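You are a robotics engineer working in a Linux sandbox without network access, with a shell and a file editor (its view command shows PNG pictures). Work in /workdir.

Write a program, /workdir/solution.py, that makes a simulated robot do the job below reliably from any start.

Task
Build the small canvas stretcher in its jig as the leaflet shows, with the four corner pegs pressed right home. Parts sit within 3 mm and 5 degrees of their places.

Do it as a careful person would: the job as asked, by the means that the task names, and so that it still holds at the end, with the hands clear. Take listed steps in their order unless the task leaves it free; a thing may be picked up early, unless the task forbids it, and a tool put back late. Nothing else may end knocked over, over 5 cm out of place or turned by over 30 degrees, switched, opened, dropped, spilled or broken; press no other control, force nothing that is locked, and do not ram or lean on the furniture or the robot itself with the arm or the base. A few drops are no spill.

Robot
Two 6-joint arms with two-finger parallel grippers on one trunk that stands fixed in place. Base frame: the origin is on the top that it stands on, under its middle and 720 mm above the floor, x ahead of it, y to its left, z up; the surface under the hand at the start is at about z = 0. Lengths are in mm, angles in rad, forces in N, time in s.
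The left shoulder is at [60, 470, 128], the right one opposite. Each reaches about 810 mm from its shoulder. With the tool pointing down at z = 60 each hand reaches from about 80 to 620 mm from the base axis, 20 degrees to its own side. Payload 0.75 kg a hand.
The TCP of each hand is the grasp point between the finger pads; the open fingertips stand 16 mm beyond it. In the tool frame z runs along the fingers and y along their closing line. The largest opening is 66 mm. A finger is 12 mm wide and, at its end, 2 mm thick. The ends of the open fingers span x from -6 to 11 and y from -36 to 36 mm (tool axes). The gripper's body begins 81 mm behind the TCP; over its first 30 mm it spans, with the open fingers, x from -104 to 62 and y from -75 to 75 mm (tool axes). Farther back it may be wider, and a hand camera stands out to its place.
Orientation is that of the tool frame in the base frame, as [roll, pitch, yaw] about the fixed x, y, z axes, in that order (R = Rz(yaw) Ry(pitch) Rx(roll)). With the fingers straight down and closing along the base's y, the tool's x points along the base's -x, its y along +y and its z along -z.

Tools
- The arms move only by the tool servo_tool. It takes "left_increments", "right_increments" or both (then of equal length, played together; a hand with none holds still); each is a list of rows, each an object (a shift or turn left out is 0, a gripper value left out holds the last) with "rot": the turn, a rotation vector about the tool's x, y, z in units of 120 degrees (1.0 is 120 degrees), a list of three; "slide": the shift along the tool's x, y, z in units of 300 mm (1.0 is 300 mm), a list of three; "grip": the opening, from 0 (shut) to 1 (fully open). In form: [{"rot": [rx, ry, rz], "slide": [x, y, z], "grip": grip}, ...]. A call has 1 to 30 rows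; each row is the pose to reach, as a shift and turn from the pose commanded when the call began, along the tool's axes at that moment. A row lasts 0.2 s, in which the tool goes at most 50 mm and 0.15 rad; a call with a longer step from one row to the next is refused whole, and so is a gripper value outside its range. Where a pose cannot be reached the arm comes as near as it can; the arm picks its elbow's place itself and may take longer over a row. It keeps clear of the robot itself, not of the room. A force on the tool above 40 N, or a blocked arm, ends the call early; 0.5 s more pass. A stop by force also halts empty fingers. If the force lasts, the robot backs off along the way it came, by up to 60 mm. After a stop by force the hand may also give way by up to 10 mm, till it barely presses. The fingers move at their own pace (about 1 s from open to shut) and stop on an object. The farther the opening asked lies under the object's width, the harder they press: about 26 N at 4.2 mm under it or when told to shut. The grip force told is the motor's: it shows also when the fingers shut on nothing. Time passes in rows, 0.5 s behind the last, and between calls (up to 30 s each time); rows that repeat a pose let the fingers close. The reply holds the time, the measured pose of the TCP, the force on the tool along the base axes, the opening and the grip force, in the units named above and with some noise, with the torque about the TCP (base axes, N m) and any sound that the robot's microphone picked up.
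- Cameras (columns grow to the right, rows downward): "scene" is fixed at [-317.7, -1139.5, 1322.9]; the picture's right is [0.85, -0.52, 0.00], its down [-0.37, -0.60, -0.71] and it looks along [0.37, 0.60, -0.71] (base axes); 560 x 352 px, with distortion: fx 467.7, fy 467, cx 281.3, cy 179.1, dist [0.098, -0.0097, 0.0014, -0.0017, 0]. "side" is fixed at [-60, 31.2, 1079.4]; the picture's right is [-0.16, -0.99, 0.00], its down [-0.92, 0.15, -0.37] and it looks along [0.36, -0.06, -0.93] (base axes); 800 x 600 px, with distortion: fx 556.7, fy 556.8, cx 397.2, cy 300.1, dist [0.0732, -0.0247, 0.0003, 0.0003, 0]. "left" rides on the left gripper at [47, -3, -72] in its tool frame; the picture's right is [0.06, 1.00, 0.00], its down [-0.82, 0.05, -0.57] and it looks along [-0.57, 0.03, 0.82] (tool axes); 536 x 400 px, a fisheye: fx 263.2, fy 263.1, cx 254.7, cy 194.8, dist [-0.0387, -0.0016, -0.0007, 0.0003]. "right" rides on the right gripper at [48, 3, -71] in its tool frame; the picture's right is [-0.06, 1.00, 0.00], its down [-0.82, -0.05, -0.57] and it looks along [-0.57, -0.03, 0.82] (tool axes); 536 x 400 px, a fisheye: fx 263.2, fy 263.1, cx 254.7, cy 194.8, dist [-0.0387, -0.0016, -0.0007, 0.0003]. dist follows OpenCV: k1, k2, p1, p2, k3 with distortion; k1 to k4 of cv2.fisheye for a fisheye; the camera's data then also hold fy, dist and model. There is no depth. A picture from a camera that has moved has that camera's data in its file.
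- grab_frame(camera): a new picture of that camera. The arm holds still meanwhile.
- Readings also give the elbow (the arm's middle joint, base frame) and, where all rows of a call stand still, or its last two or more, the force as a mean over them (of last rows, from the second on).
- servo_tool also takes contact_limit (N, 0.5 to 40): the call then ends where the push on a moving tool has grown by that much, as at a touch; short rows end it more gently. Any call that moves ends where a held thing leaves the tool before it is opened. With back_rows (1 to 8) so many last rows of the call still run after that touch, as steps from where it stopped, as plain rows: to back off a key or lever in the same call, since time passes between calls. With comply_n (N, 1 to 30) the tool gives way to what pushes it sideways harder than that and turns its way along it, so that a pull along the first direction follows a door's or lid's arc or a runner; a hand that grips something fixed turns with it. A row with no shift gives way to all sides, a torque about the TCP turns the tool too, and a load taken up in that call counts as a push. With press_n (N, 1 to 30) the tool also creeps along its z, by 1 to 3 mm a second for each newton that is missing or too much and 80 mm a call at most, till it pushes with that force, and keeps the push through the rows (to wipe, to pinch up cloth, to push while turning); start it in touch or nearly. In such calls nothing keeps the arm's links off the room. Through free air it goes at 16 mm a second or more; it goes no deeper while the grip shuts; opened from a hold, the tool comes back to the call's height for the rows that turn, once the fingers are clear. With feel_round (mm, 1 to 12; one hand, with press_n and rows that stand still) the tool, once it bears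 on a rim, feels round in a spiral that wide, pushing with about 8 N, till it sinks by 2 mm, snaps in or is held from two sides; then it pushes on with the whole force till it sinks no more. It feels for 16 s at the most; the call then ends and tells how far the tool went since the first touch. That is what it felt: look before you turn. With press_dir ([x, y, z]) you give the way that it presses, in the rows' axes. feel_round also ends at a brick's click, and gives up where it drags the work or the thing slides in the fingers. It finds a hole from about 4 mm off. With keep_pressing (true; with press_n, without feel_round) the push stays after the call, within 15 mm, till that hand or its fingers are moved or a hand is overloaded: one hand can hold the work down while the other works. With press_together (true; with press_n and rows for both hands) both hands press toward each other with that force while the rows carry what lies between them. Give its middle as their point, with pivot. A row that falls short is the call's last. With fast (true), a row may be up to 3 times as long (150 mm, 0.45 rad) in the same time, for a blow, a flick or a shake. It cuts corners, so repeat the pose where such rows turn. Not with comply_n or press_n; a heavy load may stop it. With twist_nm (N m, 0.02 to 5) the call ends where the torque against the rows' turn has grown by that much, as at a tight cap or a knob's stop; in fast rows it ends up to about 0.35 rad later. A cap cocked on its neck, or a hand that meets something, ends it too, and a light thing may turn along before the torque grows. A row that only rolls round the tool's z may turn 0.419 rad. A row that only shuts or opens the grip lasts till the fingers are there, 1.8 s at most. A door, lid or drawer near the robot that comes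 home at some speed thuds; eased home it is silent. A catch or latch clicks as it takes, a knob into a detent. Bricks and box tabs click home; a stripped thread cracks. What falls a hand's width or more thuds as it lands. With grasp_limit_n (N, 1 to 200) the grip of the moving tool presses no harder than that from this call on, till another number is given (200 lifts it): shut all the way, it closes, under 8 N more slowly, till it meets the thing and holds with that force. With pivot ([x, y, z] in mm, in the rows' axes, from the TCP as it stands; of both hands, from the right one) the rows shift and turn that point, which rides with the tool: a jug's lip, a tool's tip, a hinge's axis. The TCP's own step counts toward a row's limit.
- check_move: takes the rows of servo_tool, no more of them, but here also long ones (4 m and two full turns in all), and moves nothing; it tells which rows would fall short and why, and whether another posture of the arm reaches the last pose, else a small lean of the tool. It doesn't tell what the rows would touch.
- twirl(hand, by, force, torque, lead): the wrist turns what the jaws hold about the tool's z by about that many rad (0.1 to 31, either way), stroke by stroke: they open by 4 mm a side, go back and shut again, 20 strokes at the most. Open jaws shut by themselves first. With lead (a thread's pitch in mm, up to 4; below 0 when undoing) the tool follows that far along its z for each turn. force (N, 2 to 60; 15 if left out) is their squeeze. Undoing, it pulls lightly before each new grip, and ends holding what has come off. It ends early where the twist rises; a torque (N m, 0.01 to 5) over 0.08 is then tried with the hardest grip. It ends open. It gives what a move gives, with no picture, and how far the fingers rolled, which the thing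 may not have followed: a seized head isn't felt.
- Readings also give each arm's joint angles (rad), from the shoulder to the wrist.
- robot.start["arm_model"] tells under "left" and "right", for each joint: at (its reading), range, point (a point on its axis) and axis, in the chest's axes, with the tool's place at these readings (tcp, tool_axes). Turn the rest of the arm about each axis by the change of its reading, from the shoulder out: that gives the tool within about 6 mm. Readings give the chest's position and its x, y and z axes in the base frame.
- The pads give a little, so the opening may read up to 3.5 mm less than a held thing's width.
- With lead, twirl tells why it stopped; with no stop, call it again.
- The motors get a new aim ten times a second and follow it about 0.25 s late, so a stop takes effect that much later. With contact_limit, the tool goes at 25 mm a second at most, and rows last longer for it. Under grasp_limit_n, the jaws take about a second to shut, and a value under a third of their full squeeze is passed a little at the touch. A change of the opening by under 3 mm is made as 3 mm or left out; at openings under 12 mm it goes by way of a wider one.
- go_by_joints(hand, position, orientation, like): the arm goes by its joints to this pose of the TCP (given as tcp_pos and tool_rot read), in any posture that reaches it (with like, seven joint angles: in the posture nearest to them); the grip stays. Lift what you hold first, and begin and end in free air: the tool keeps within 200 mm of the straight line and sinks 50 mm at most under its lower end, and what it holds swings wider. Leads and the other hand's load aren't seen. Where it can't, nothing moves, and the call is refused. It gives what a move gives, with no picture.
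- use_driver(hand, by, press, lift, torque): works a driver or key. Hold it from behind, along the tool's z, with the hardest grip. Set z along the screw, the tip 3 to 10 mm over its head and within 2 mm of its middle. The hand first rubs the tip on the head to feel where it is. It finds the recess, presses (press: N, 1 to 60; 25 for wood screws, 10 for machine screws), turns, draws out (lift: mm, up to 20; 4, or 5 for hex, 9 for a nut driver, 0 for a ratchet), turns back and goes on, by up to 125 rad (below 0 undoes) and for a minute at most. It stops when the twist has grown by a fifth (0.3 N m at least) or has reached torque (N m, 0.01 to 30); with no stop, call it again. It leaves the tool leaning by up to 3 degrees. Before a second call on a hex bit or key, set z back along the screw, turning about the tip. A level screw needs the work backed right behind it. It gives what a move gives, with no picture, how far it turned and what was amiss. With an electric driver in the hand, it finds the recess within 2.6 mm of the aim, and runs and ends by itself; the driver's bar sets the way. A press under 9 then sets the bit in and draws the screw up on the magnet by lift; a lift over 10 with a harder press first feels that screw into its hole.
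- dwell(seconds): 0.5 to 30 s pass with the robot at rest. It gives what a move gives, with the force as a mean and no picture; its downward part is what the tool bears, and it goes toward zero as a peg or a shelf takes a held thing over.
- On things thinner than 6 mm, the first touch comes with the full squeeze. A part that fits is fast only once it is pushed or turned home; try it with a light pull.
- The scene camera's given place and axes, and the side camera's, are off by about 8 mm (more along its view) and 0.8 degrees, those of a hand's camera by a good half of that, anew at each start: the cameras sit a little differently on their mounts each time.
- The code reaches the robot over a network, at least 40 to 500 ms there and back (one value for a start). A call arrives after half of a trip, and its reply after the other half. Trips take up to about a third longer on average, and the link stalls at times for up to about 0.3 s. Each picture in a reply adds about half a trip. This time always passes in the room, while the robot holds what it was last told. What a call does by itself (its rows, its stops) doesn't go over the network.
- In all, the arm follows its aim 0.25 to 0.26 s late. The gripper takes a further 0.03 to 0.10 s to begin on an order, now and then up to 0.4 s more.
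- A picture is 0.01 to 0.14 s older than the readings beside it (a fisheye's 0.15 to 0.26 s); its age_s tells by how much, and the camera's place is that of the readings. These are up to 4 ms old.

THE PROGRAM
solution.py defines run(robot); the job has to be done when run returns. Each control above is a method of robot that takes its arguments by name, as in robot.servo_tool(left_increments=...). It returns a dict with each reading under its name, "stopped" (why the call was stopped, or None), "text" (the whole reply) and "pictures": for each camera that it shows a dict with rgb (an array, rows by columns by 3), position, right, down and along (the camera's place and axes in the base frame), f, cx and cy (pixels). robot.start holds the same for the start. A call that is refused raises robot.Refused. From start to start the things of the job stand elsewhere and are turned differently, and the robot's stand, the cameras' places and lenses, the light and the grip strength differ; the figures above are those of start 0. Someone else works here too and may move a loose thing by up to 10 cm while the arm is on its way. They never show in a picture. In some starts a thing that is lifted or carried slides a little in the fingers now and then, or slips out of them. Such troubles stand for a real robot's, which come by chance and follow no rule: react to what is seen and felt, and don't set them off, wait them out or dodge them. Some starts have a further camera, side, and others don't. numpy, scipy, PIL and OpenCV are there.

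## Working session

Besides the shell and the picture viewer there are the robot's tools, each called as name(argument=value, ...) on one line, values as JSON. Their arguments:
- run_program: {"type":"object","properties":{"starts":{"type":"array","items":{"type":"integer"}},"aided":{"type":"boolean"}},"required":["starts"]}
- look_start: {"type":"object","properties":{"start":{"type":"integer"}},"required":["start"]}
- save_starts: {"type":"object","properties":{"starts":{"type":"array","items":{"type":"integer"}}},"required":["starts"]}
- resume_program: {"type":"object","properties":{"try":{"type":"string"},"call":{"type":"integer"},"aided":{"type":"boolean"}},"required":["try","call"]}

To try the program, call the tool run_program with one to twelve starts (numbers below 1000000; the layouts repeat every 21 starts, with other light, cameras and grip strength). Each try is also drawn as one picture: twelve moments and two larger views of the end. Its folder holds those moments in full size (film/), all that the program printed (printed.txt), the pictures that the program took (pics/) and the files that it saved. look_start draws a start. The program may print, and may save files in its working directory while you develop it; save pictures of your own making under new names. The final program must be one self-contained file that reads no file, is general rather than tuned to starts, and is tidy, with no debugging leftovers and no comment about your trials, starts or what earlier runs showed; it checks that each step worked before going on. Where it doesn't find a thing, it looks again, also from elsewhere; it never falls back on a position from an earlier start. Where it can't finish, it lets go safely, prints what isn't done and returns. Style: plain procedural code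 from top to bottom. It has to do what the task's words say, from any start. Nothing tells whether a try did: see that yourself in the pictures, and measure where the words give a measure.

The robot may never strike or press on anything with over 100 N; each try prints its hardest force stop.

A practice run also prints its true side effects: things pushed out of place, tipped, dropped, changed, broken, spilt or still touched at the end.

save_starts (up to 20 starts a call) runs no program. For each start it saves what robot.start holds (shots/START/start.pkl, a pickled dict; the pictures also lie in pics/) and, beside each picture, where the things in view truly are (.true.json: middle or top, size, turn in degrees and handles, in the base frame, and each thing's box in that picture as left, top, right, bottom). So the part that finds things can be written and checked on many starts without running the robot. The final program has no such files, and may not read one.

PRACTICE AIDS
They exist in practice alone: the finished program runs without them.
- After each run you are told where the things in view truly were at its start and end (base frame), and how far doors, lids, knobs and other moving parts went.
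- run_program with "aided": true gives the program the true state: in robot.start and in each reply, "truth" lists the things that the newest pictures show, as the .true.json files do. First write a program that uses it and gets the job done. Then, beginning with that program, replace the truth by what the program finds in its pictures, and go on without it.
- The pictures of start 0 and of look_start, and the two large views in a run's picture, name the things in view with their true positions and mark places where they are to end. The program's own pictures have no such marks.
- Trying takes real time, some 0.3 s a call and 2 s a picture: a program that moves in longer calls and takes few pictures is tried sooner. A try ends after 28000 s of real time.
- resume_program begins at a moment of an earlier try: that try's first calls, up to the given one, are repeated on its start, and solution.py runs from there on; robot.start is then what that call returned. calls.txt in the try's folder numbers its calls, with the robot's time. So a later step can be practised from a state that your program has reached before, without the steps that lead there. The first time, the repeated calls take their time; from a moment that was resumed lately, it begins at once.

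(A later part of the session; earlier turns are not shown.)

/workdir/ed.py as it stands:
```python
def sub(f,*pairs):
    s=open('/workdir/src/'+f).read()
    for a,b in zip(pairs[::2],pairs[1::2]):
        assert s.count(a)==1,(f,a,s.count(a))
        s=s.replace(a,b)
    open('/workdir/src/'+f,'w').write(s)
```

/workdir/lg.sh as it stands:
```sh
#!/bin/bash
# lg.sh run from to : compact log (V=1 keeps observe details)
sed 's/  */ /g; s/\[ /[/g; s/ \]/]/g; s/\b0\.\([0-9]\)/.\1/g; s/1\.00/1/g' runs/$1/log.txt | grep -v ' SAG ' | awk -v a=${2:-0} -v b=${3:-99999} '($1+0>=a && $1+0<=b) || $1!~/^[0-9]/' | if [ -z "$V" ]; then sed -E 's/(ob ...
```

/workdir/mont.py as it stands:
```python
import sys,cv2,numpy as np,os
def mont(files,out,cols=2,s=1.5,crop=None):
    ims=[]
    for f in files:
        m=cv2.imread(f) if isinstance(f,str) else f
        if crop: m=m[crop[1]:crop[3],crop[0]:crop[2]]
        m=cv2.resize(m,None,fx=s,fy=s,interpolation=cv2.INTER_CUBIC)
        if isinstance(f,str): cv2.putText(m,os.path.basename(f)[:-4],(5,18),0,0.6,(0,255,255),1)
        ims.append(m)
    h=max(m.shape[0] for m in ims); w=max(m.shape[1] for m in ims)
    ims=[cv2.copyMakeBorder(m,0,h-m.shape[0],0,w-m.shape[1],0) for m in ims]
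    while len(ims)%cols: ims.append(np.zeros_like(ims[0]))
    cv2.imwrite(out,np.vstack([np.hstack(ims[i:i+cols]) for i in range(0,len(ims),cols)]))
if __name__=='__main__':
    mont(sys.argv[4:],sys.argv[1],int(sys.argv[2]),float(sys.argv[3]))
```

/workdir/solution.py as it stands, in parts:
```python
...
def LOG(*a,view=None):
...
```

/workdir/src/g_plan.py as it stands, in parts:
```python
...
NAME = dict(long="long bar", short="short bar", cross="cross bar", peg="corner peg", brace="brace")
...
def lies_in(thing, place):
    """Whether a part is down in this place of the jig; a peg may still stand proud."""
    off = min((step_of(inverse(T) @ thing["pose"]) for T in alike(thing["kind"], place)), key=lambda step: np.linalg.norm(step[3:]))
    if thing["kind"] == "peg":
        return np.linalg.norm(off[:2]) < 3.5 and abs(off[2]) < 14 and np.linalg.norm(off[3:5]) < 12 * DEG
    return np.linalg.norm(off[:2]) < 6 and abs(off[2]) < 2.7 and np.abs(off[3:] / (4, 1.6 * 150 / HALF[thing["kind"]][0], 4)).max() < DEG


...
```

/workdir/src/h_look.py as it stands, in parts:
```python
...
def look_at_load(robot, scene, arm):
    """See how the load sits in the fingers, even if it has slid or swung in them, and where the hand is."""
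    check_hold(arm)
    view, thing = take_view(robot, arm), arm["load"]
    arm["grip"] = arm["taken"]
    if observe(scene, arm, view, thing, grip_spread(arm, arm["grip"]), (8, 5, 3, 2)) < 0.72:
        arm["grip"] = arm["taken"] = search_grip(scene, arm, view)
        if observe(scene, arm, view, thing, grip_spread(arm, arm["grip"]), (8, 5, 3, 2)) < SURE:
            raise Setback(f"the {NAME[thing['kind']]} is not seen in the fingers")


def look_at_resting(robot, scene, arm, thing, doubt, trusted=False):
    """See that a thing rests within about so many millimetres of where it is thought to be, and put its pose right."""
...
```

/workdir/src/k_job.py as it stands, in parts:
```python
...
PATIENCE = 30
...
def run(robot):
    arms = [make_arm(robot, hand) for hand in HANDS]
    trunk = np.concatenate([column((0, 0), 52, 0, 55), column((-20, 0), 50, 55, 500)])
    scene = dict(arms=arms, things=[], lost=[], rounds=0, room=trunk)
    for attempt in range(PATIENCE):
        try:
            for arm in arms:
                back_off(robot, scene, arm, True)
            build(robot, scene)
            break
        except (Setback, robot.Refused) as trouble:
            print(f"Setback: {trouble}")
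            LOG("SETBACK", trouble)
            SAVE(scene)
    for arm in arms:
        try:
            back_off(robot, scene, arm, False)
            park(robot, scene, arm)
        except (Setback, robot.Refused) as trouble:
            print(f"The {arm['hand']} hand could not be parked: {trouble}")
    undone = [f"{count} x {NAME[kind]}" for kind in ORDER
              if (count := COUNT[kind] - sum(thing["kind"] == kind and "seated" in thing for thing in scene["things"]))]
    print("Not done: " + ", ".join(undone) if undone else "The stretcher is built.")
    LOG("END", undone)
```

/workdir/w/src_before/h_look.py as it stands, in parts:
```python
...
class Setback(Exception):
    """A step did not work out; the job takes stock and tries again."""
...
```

View /workdir/runs/035_start57/film.png

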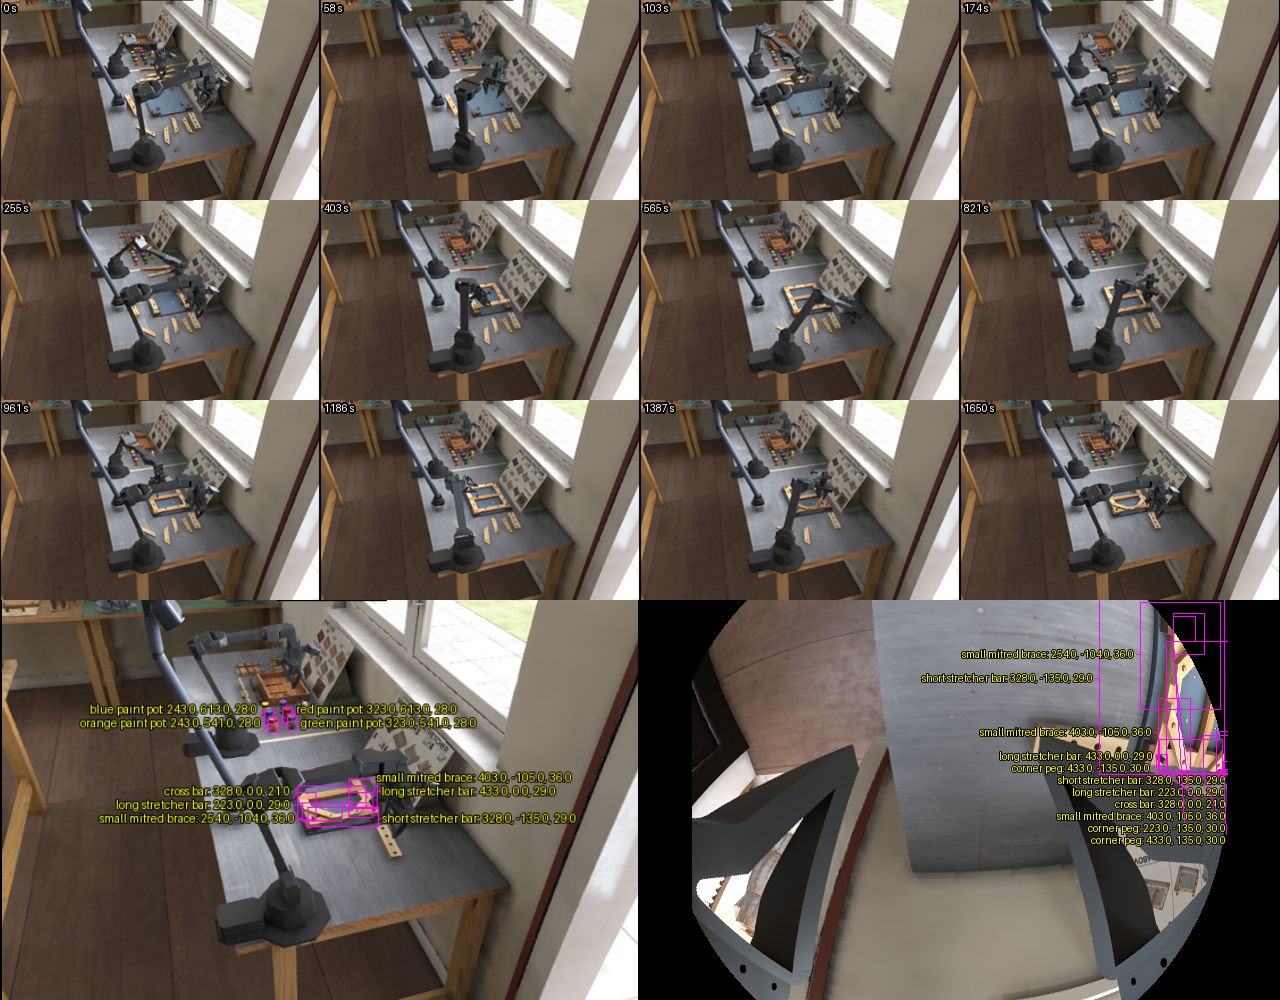

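```bash
cd /workdir; cp -r src w/src_035; for s in 46 47 48 49 50 51 52 53 54 55 56 57; do echo "== $s: snaps $(grep -c 'SOUND.*snap' runs/035_start$s/log.txt) presses $(grep -c ' press ' runs/035_start$s/log.txt) rocks $(grep -c ' rock ' runs/035_start$s/log.txt) moves $(grep -c ' MOVE ' runs/035_start$s/log.txt)"; grep -h 'SOUND' runs/035_start$s/log.txt | grep -v snap | cut -c1-150; grep -h 'SETBACK\|CRASH\| stock ' runs/035_start$s/log.txt | cut -c1-220; done; ls runs/035_start57 | grep -v '^v\|^s[0-9]'
```

```text
== 46: snaps 4 presses 4 rocks 0 moves 16
== 47: snaps 4 presses 4 rocks 0 moves 18
145 235 SETBACK a short bar is not where it was
189 289 stock [('short', ([354., 333.,   0.]))] -> [('short', ([296., 334.,   0.]))]
== 48: snaps 4 presses 4 rocks 0 moves 17
== 49: snaps 4 presses 4 rocks 0 moves 20
418 885 SETBACK a corner peg is not where it was
463 954 stock [('peg', ([ 473., -279.,    5.]))] -> [('peg', ([ 548., -310.,    5.]))]
== 50: snaps 4 presses 4 rocks 0 moves 22
106 159 stock [] -> [('cross', ([257., 437.,  -0.]))]
161 263 SETBACK stopped in row 11 (right hand): the held thing left the tool; the commanded pose is now the measured one
206 324 stock [('long', ([374.,  10., 170.]))] -> [('long', ([356.,   5.,  12.]))]
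250 406 SETBACK the long bar did not stay in its seat
293 459 stock [('long', ([432.,  -1.,   9.]))] -> [('long', ([432.,  -1.,  12.]))]
947 1760 SETBACK the brace is not seen in the fingers
== 51: snaps 4 presses 4 rocks 0 moves 18
77 114 SETBACK a long bar is not where it was
121 168 stock [('long', ([272., 278.,  -0.]))] -> [('long', ([202., 270.,  -0.]))]
== 52: snaps 4 presses 4 rocks 0 moves 17
== 53: snaps 4 presses 4 rocks 0 moves 19
88 151 SETBACK stopped in row 5 (left hand): the held thing left the tool; the commanded pose is now the measured one
132 212 stock [('long', ([311., 215., 143.]))] -> [('long', ([314., 214.,   0.]))]
251 445 SETBACK a short bar is not where it was
295 510 stock [('short', ([319., 335.,  -0.]))] -> [('short', ([250., 324.,  -0.]))]
== 54: snaps 4 presses 4 rocks 0 moves 19
81 136 SETBACK a long bar is not where it was
125 200 stock [('long', ([338., 230.,  -0.]))] -> [('long', ([417., 236.,   0.]))]
== 55: snaps 4 presses 4 rocks 0 moves 18
== 56: snaps 4 presses 4 rocks 0 moves 18
== 57: snaps 4 presses 4 rocks 0 moves 19
calls.txt
film
film.png
log.txt
pics
printed.txt
solution.py
```

```bash
cd /workdir; ./lg.sh 035_start57 | grep -n 'MOVE\|SOUND\|press\|seated?' | tail -42 | cut -c1-150; ./lg.sh 035_start57 | grep -B1 'seated?' | grep observe | tail -14 | sed 's/thing.*#/#/'
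```

```text
49:110 202 MOVE long left [307.66 205.55 -.19] [436.53 -10.46 12.] True 10 10 1.92
71:142 272 seated? [1.09 .16 -1.81 .14 -.2 -.11]
72:144 272 MOVE short left [409.55 328.43 .12] [334.2 126.57 12.] True 0 0 .48
94:177 344 seated? [.71 .57 -1.21 -.07 -.13 .1]
95:182 356 MOVE short right [91.52 -7.04 .01] [328.9 -143.37 12.] True 31 30 5.37
115:214 430 seated? [-.02 .97 -.91 .34 .19 .02]
116:219 439 MOVE cross left [386.44 420.05 -0.] [331.55 -8.4 12.] True 0 0 .44
139:253 523 seated? [-2.75 .19 -1.9 -.11 -.4 .04]
140:258 543 MOVE peg right [507.65 -274.35 5.] [180. 231.6 18.] False 45 45 2.50
155:293 616 MOVE peg left [179. 228.84 17.99] [439.18 124.51 30.] True 0 0 .01
174:322 679 seated? [-.16 .2 -5.53 1.78 -.28 0.]
176:326 692 SOUND heard: snap
177:326 692 press [.53 1.39 -.01] [1.1 .2 31.9]
179:331 701 seated? [.16 .33 -.29 .62 1. -0.]
180:335 714 MOVE peg right [234.6 -472. 5.] [100. -128.4 18.] False 30 60 2.62
195:366 772 MOVE peg right [98.35 -130.87 17.95] [433.88 -145.44 30.] True 0 0 .07
216:397 842 seated? [.35 .5 5.65 -3.31 .66 0.]
218:402 858 SOUND heard: snap
219:402 858 press [-.37 .08 -.92] [2.2 2.4 32.5]
221:407 866 seated? [.33 .23 .47 -2.36 .22 -0.]
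222:409 866 MOVE peg right [453.3 -338.35 5.] [271.56 -7.22 48.] False 30 60 4.37
237:443 946 MOVE peg left [271.21 -7.46 47.98] [229.22 128.64 30.] True 0 0 .01
259:476 1013 seated? [.11 .05 7.15 1.17 -.25 0.]
261:480 1026 SOUND heard: snap
262:480 1026 press [1. -1.58 -.34] [2.4 -4.2 28.6]
264:485 1035 seated? [-.12 -.11 -0. -.14 .28 -0.]
265:489 1046 MOVE peg right [618. -268. 5.] [540. -328.4 5.] False 32 26 11.87
281:521 1114 MOVE peg right [539.15 -327.93 5.] [271.56 -7.22 48.] False 30 60 3.71
296:554 1185 MOVE peg right [271. -8.59 47.98] [223.92 -141.31 30.] True 0 0 .07
320:589 1258 seated? [.15 -.24 -6.11 -1.55 .32 0.]
322:593 1272 SOUND heard: snap
323:593 1272 press [-.67 .35 -.88] [.5 -.1 32.2]
325:598 1280 seated? [.22 -.4 -.48 -2.43 .39 0.]
326:600 1280 MOVE brace right [366.97 -313.27 -.02] [254.5 -111.91 30.] True 0 0 .50
348:632 1348 seated? [.3 -.76 -.97 .21 -.32 -0.]
349:634 1348 MOVE brace right [297.03 -286.04 -.09] [404.47 -114.85 30.] True 0 0 .84
373:668 1420 seated? [-1.29 -.01 -.92 .1 -.03 .08]
374:670 1420 MOVE brace right [117.62 -281.06 -0.] [258.63 98.05 30.] True 10 10 1.31
394:700 1487 seated? [.9 .52 -.37 .22 -.09 .01]
395:702 1487 MOVE brace right [217.57 -357.14 -.05] [311.56 -8.01 30.] False 0 0 3.55
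408:735 1558 MOVE brace left [312.54 -7.14 29.98] [408.6 95.11 30.] True 0 0 1.16
430:769 1634 seated? [.54 .19 -.63 -.13 .28 -.26]
214 430 observe short sh:179/.98/.92 #41
253 523 observe cross cr:133/1/1 #49
322 679 observe peg pe:24/.88/1 #63
331 701 observe peg pe:23/1/1 #64
397 842 observe peg pe:24/.96/1 #79
407 866 observe peg pe:20/.95/1 #80
476 1013 observe peg pe:22/.95/1 #96
485 1035 observe peg pe:22/.82/1 #97
589 1258 observe peg pe:24/1/1 #121
598 1280 observe peg pe:23/.96/1 #122
632 1348 observe brace br:42/.98/1 #131
668 1420 observe brace br:55/1/1 #141
700 1487 observe brace br:55/1/1 #149
769 1634 observe brace br:46/1/1 #165
```

```bash
cd /workdir; ./lg.sh 035_start50 206 330 | cut -c1-170; ./lg.sh 035_start50 935 960 | cut -c1-170
```

```text
 [0. 1. 0. 54.]
 [0. 0. 1. 0.]
 [0. 0. 0. 1.]] [([1.36, -.52, .62, -3.61, .57, .91]), ([.52, -.47, .75, -.91, -.51, -1.53])]
206 324 long .75 [369. 5. 10.] .24
206 324 long .42 [356. 5. 12.] .97
206 324 standing [0. 0. .06 .16] [1.59 3.97 3.65 3.34]
206 324 stock [('long', ([374., 10., 170.]))] -> [('long', ([356., 5., 12.]))]
210 333 MOVE long left [356.3 5.15 11.64] [431.03 -.95 12.] True 10 10 2.27
214 341 observe long lo:210/.99/.97 thing [-.66 .98 -.5 -.63 .25 .05] #19
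217 346 observe long lo:198/.99/1 thing [-.62 -.07 -.49 -.27 -.27 .05] #20
217 346 near [-.36 .83 22.69]
218 349 at grasp [.31 -.65 1.85] [-.9 1.9 -.2]
220 352 closed [.23 -1.28 1.09] [-3. 2.5 2.1] 29.30
222 357 lifted [1. -3.3 -.9] 29.30
223 357 observe long lo:158/.82/.92 thing [.28 -.13 -.01 .3 .22 -.11] #21
226 360 observe long lo:171/.87/.91 thing [1.09 -.69 .89 .12 .04 -.06] #22
226 360 line up 0 [-1.94 4.16 0. 4.3 3.81 .01] height 63.21
229 366 observe long lo:155/.92/.98 thing [-.23 .06 -.42 .01 -.08 -.14] #23
229 366 line up 1 [-1.6 -1.81 0. .3 -.24 -.13] height 14.72
231 369 observe long lo:158/.92/.95 thing [-.32 -.17 -1.2 .01 -.15 .01] #24
231 369 line up 2 [-.84 -4.05 0. -.31 -.42 .05] height 8.33
234 374 observe long lo:159/.89/.92 thing [.14 -.3 -.42 .02 -.03 .08] #25
234 374 line up 3 [-1.33 .55 0. -.13 .06 0.] height 11.40
236 378 observe long lo:152/.94/.93 thing [-.42 .41 -1.22 .22 -.03 .48] #26
236 378 line up 4 [.38 -1.69 0. -.57 -.24 .41] height 12.59
238 381 observe long lo:145/.91/.98 thing [-.47 .45 -1.29 .23 .08 .44] #27
238 381 line up 5 [.3 -.12 0. -.14 -.19 .1] height 13.05
240 384 observe long lo:161/.94/.98 thing [-.68 .04 -.89 .03 -0. .06] #28
240 384 line up 6 [-.03 .84 0. .18 -.28 -.3] height 3.41
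241 386 poke [-.03 .61 14.56 .12 -.27 -.18] [-2.4 2.9 1.2]
242 392 wiggle 0 [-.87 -2.13 4.32 -.04 .12 -.01] [-.3 -.3 -.8]
243 397 wiggle 0 [-.08 -2.45 -.9 -.26 -.11 .04] [-1.8 1.1 3.6]
244 397 observe long lo:173/.99/1 thing [-.66 -.05 -.79 -.21 -.12 .1] #29
244 397 in? [-2.47 -.02 -.79 -.35 .15 .09]
250 406 observe long lo:202/.84/.57 thing [2.35 -.49 -1.91 .19 -1.2 -.1] #30
250 406 seated? [-.12 -.52 -2.71 -.16 -1.05 -0.]
250 406 SETBACK the long bar did not stay in its seat
293 459 long .80 [432. -1. 12.] .90
293 459 standing [0. .05 .06 .09] [1.92 4.21 4.39 4.07]
293 459 stock [('long', ([432., -1., 9.]))] -> [('long', ([432., -1., 12.]))]
295 459 MOVE long right [431.98 -1.41 11.91] [431.03 -.95 12.] True 10 10 2.32
299 469 observe long lo:212/.97/.90 thing [2.11 .62 -.75 .34 -.22 -.01] #31
299 469 seated? [1.65 -.34 -.85 -.9 -.25 -.05]
301 469 MOVE short right [348.37 -215.56 -.04] [326.49 -136.31 12.] True 0 0 .50
305 478 observe short sh:194/.98/.93 thing [-.29 -.28 -.01 -0. 0. .04] #32
308 483 observe short sh:199/.97/.90 thing [.29 -.07 -.01 -0. -.01 .03] #33
308 483 near [.24 .47 23.91]
309 486 at grasp [1.24 1.27 .67] [1. 1.5 -.3]
310 487 closed [1.64 1.58 .67] [.8 .1 0.] 29.30
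312 492 lifted [-.3 .4 -1.] 29.30
313 492 observe short sh:175/.96/.87 thing [.64 -.12 .82 -.4 -.1 .11] #34
317 502 observe short sh:139/.94/.88 thing [-.26 .45 -.17 .2 -.12 .09] #35
317 502 line up 0 [-1.49 -5.16 0. -6.94 5.05 -.03] height 58.87
320 507 observe short sh:165/.96/.88 thing [-.76 -.19 .41 .21 .08 .24] #36
320 507 line up 1 [.45 -.67 0. -.13 -.23 -.06] height 16.87
322 510 observe short sh:165/.96/.88 thing [-1.04 -.23 .45 .17 .1 .3] #37
322 510 line up 2 [1.54 .16 0. 0. -.39 -.06] height 8.61
324 514 observe short sh:165/.96/.88 thing [-.95 -.22 .28 .23 .11 .28] #38
324 514 line up 3 [.08 .78 0. .11 -.09 .25] height 6.07
325 517 poke [.04 -.63 13.95 -.5 .14 .38] [-.7 -1.7 .4]
326 522 wiggle 0 [-1.04 .59 5.77 -.42 .26 .17] [-.7 -.4 .9]
327 528 wiggle 0 [-1.04 .74 .2 -.02 .14 .3] [-1.4 .3 1.2]
328 528 observe short sh:151/.95/.87 thing [-1.39 -.44 .26 .16 .58 .13] #39
328 528 in? [.6 -.95 .2 -.05 .34 .14]
 [0. 1. 0. 54.]
 [0. 0. 1. 0.]
 [0. 0. 0. 1.]] [([1.36, -.52, .62, -3.61, .57, .91]), ([.52, -.47, .75, -.91, -.51, -1.53])]
936 1734 observe brace br:114/.96/.96 thing [-.66 .17 -6.45 -.46 .42 -.07] #180
936 1734 line up 0 [-3.04 2.27 0. 5.26 5.19 -.01] height 58.23
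939 1740 observe brace br:109/.95/.98 thing [-.28 .2 -6.57 -.39 1.04 -.01] #181
939 1740 line up 1 [-.05 .08 0. .78 .62 .03] height 17.80
941 1743 observe brace br:104/.99/1 thing [-.43 .36 -6.69 -.3 .94 -.07] #182
941 1743 line up 2 [1.24 -1.55 0. .31 .07 .01] height 7.38
943 1747 observe brace br:100/.97/.98 thing [-.39 .16 -6.57 -.25 1.11 .06] #183
943 1747 line up 3 [-.44 .14 0. .82 .47 .06] height 3.50
944 1749 poke [-.84 .51 14.07 .89 .56 .07] [-2.2 3.2 2.]
945 1755 wiggle 0 [.75 -.76 4.94 -.07 .03 -0.] [1.7 -1.7 1.4]
946 1760 wiggle 0 [.67 -.88 1.02 -.25 -.18 .17] [-2.5 1.7 3.5]
947 1760 observe brace br:54/.74/.56 thing [-.99 .27 -5.11 -.15 3.47 -.38] #184
947 1760 LOAD SEARCH .55 .55 [.9 .56 -2.12 -.39 -2.32 .41]
947 1760 observe brace br:80/.41/.32 thing [-.35 -.03 -1.61 .08 -.24 -.03] #185
947 1760 SETBACK the brace is not seen in the fingers
952 1770 MOVE brace left [401.5 102.69 104.] [400.67 103.94 30.] True 1 2 1.98
955 1772 observe brace br:113/.54/.42 thing [-.87 .31 -1.7 -.09 .17 .02] #186
955 1772 LOAD SEARCH .54 .80 [-1.32 -.49 -4.21 .19 4.08 -.44]
955 1772 observe brace br:111/1/1 thing [-.25 .43 -.98 -.09 -.46 .01] #187
955 1772 line up 0 [-.3 .52 0. 7.07 6.94 -.55] height 56.88
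958 1781 observe brace br:105/.99/1 thing [-.15 .36 -1.02 -.17 -.21 0.] #188
958 1781 line up 1 [-.9 -.47 0. .15 .15 .06] height 19.03
960 1784 observe brace br:100/1/1 thing [-.08 .32 -.97 .15 -.16 .01] #189
960 1784 line up 2 [-.76 -.77 0. .49 -.03 .06] height 6.45
```

```bash
cd /workdir; python3 mont.py w/m.png 2 0.6 runs/035_start57/v097.jpg runs/035_start57/v165.jpg runs/035_start50/v183.jpg runs/035_start50/v184.jpg; ./lg.sh 035_start50 915 936 | cut -c1-170 | tail -12;  ./lg.sh 035_start50 130 161 | cut -c1-170 | tail -16; ./lg.sh 035_start53 70 88 | cut -c1-170 | tail
```

```text
 [0. 0. 0. 1.]] [([1.36, -.52, .62, -3.61, .57, .91]), ([.52, -.47, .75, -.91, -.51, -1.53])]
917 1700 observe brace br:118/1/1 thing [-.12 -.48 -0. -0. 0. .01] #176
921 1706 MOVE brace left [99.54 158.2 -0.] [400.67 103.94 30.] True 0 0 .79
925 1714 observe brace br:153/1/1 thing [.76 .45 -.09 -0. .01 .44] #177
928 1720 observe brace br:153/.99/1 thing [.04 .08 -.01 -0. -.01 -.05] #178
928 1720 near [.51 1.21 23.09]
929 1723 at grasp [.01 1.16 -.77] [-.4 1.8 -1.3]
930 1724 closed [.1 -.04 -.88] [.1 -1.3 .5] 22.80
932 1729 lifted [.4 .5 -.3] 22.80
933 1729 observe brace br:130/.94/.98 thing [.11 .14 -3.31 -.12 -.3 .04] #179
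936 1734 observe brace br:114/.96/.96 thing [-.66 .17 -6.45 -.46 .42 -.07] #180
936 1734 line up 0 [-3.04 2.27 0. 5.26 5.19 -.01] height 58.23
135 217 wiggle 0 [-.06 .6 6.97 .15 .29 .04] [1. -3. 0.]
136 222 wiggle 0 [-.21 -.91 .04 -.06 .05 .11] [1.4 -1.8 .1]
137 222 observe long lo:177/.94/.89 thing [.43 -.11 -.82 -.1 .35 .37] #14
137 222 in? [-.7 .13 -.2 .1 .24 .09]
143 231 observe long lo:201/.98/.94 thing [.24 -.22 -.43 -.03 -.08 -.14] #15
143 231 seated? [-.46 -.08 -.63 .07 .16 -.05]
147 236 MOVE long right [112.17 -60.42 -.05] [431.03 -.95 12.] True 10 10 2.05
151 244 observe long lo:201/1/.97 thing [-.5 .29 -.08 -0. -.03 .31] #16
154 250 observe long lo:226/.94/.82 thing [-.42 .28 -.07 -.01 -.04 .1] #17
154 250 near [-1.54 1.64 23.28]
155 252 at grasp [.64 .29 .71] [-.4 1.5 .6]
156 254 closed [.66 -.61 .8] [-1. -1.9 .9] 29.30
158 259 lifted [-.4 -.1 -1.8] 29.30
159 259 observe long lo:223/.95/.92 thing [.4 -.29 1.33 -.44 -.26 .42] #18
161 263 STOPPED servo_tool stopped in row 11 (right hand): the held thing left the tool; the commanded pose is now the measured one
161 263 SETBACK stopped in row 11 (right hand): the held thing left the tool; the commanded pose is now the measured one
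 [0. 0. 1. 0.]
 [0. 0. 0. 1.]] [([.02, -.36, .48, -.32, 1.96, .35]), ([-.12, -.29, .6 , 1.08, 1.18, -3.26])]
76 116 MOVE long left [311.49 215.11 -.02] [215.36 .09 12.] True 0 0 1.24
80 133 observe long lo:214/.95/.83 thing [.85 -1.27 -.07 0. -.03 .05] #7
84 142 observe long lo:221/.95/.87 thing [-.03 -0. -.09 .01 -.04 -.05] #8
84 142 near [1.01 -.8 22.74]
85 145 at grasp [-1.16 .61 -.05] [-1.7 1.2 -.6]
86 147 closed [-.26 -.8 .08] [.8 -.1 -.3] 29.40
88 151 STOPPED servo_tool stopped in row 5 (left hand): the held thing left the tool; the commanded pose is now the measured one
88 151 SETBACK stopped in row 5 (left hand): the held thing left the tool; the commanded pose is now the measured one
```

View /workdir/w/m.png

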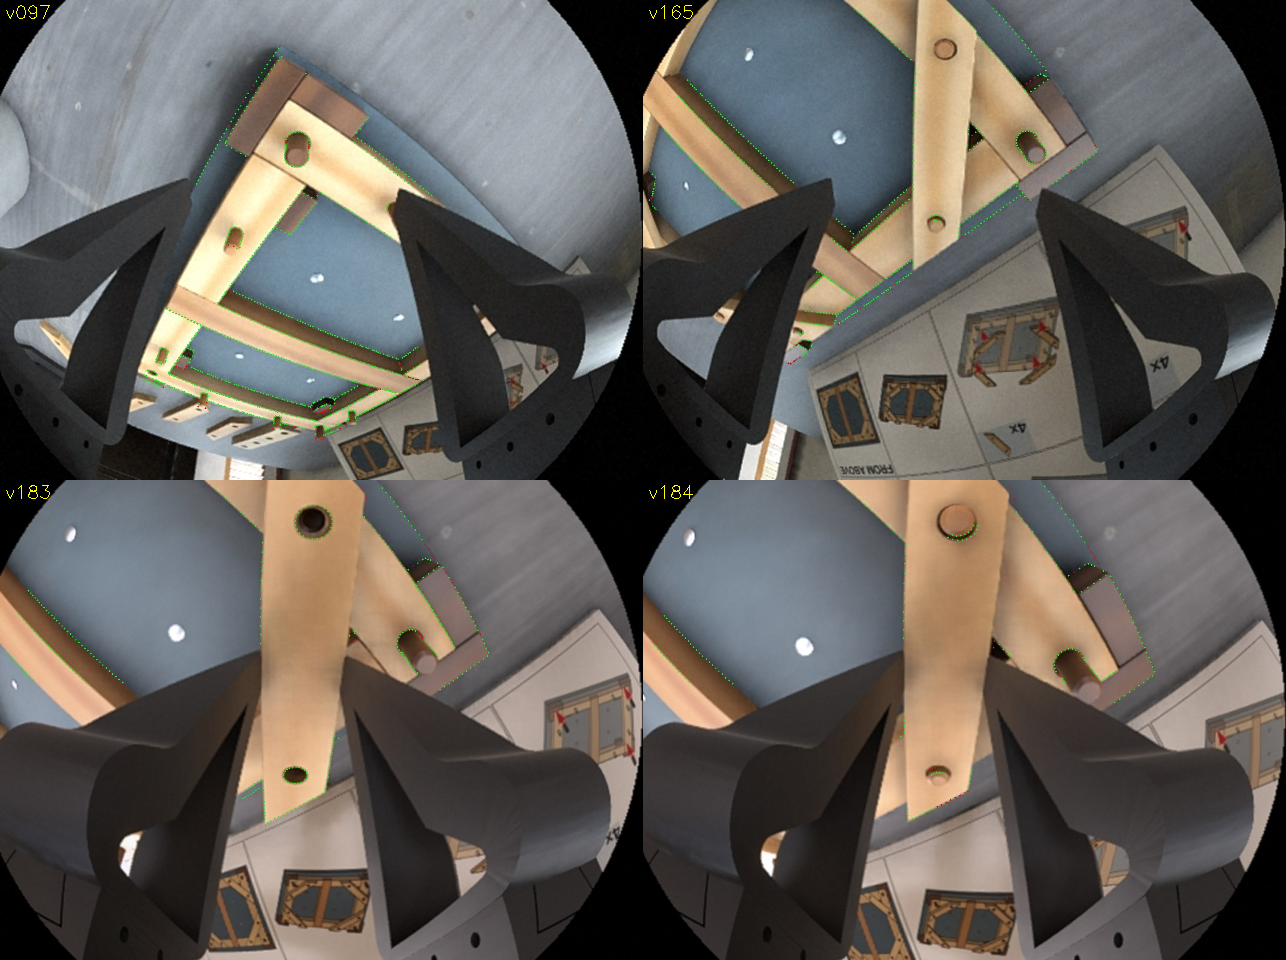

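```bash
cd /workdir; cat > /tmp/e.py <<'EOF'
from ed import sub
sub('h_look.py', '''            raise Setback(f"the {NAME[thing['kind']]} is not seen in the fingers")
''', '''            raise Setback(f"the {NAME[thing['kind']]} is not seen in the fingers")
    if np.linalg.norm((arm["grip"] - arm["taken"])[:3, 3]) > 4:
        arm["taken"] = arm["grip"]
''')
sub('g_plan.py', '''abs(off[2]) < 2.7 and''', '''-4 < off[2] < 2.7 and''')
sub('k_job.py', '''        except (Setback, robot.Refused) as trouble:
            print(f"Setback: {trouble}")
''', '''        except troubles as trouble:
            print(f"Setback: {trouble}")
            LOG("CRASH", traceback.format_exc()) if isinstance(trouble, ValueError) else None
''', '''        except (Setback, robot.Refused) as trouble:
            print(f"The''', '''        except troubles as trouble:
            print(f"The''', '''    for attempt in range(PATIENCE):''', '''    troubles = (Setback, robot.Refused, ValueError)  # the last from a fit that has nothing to go on
    for _ in range(PATIENCE):''')
EOF
PYTHONPATH=. python3 /tmp/e.py; ./mk.sh; tail -62 solution.py | head -32
```

```text
        take_stock(robot, scene)
    SAVE(scene)
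    for kind in ORDER:
        while open_places(scene, kind):
            make_move(robot, scene, kind)


def run(robot):
    arms = [make_arm(robot, hand) for hand in HANDS]
    trunk = np.concatenate([column((0, 0), 52, 0, 55), column((-20, 0), 50, 55, 500)])
    scene = dict(arms=arms, things=[], lost=[], rounds=0, room=trunk)
    troubles = (Setback, robot.Refused, ValueError)  # the last from a fit that has nothing to go on
    for _ in range(PATIENCE):
        try:
            for arm in arms:
                back_off(robot, scene, arm, True)
            build(robot, scene)
            break
        except troubles as trouble:
            print(f"Setback: {trouble}")
            LOG("CRASH", traceback.format_exc()) if isinstance(trouble, ValueError) else None
            LOG("SETBACK", trouble)
            SAVE(scene)
    for arm in arms:
        try:
            back_off(robot, scene, arm, False)
            park(robot, scene, arm)
        except troubles as trouble:
            print(f"The {arm['hand']} hand could not be parked: {trouble}")
    undone = [f"{count} x {NAME[kind]}" for kind in ORDER
              if (count := COUNT[kind] - sum(thing["kind"] == kind and "seated" in thing for thing in scene["things"]))]
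    print("Not done: " + ", ".join(undone) if undone else "The stretcher is built.")
```

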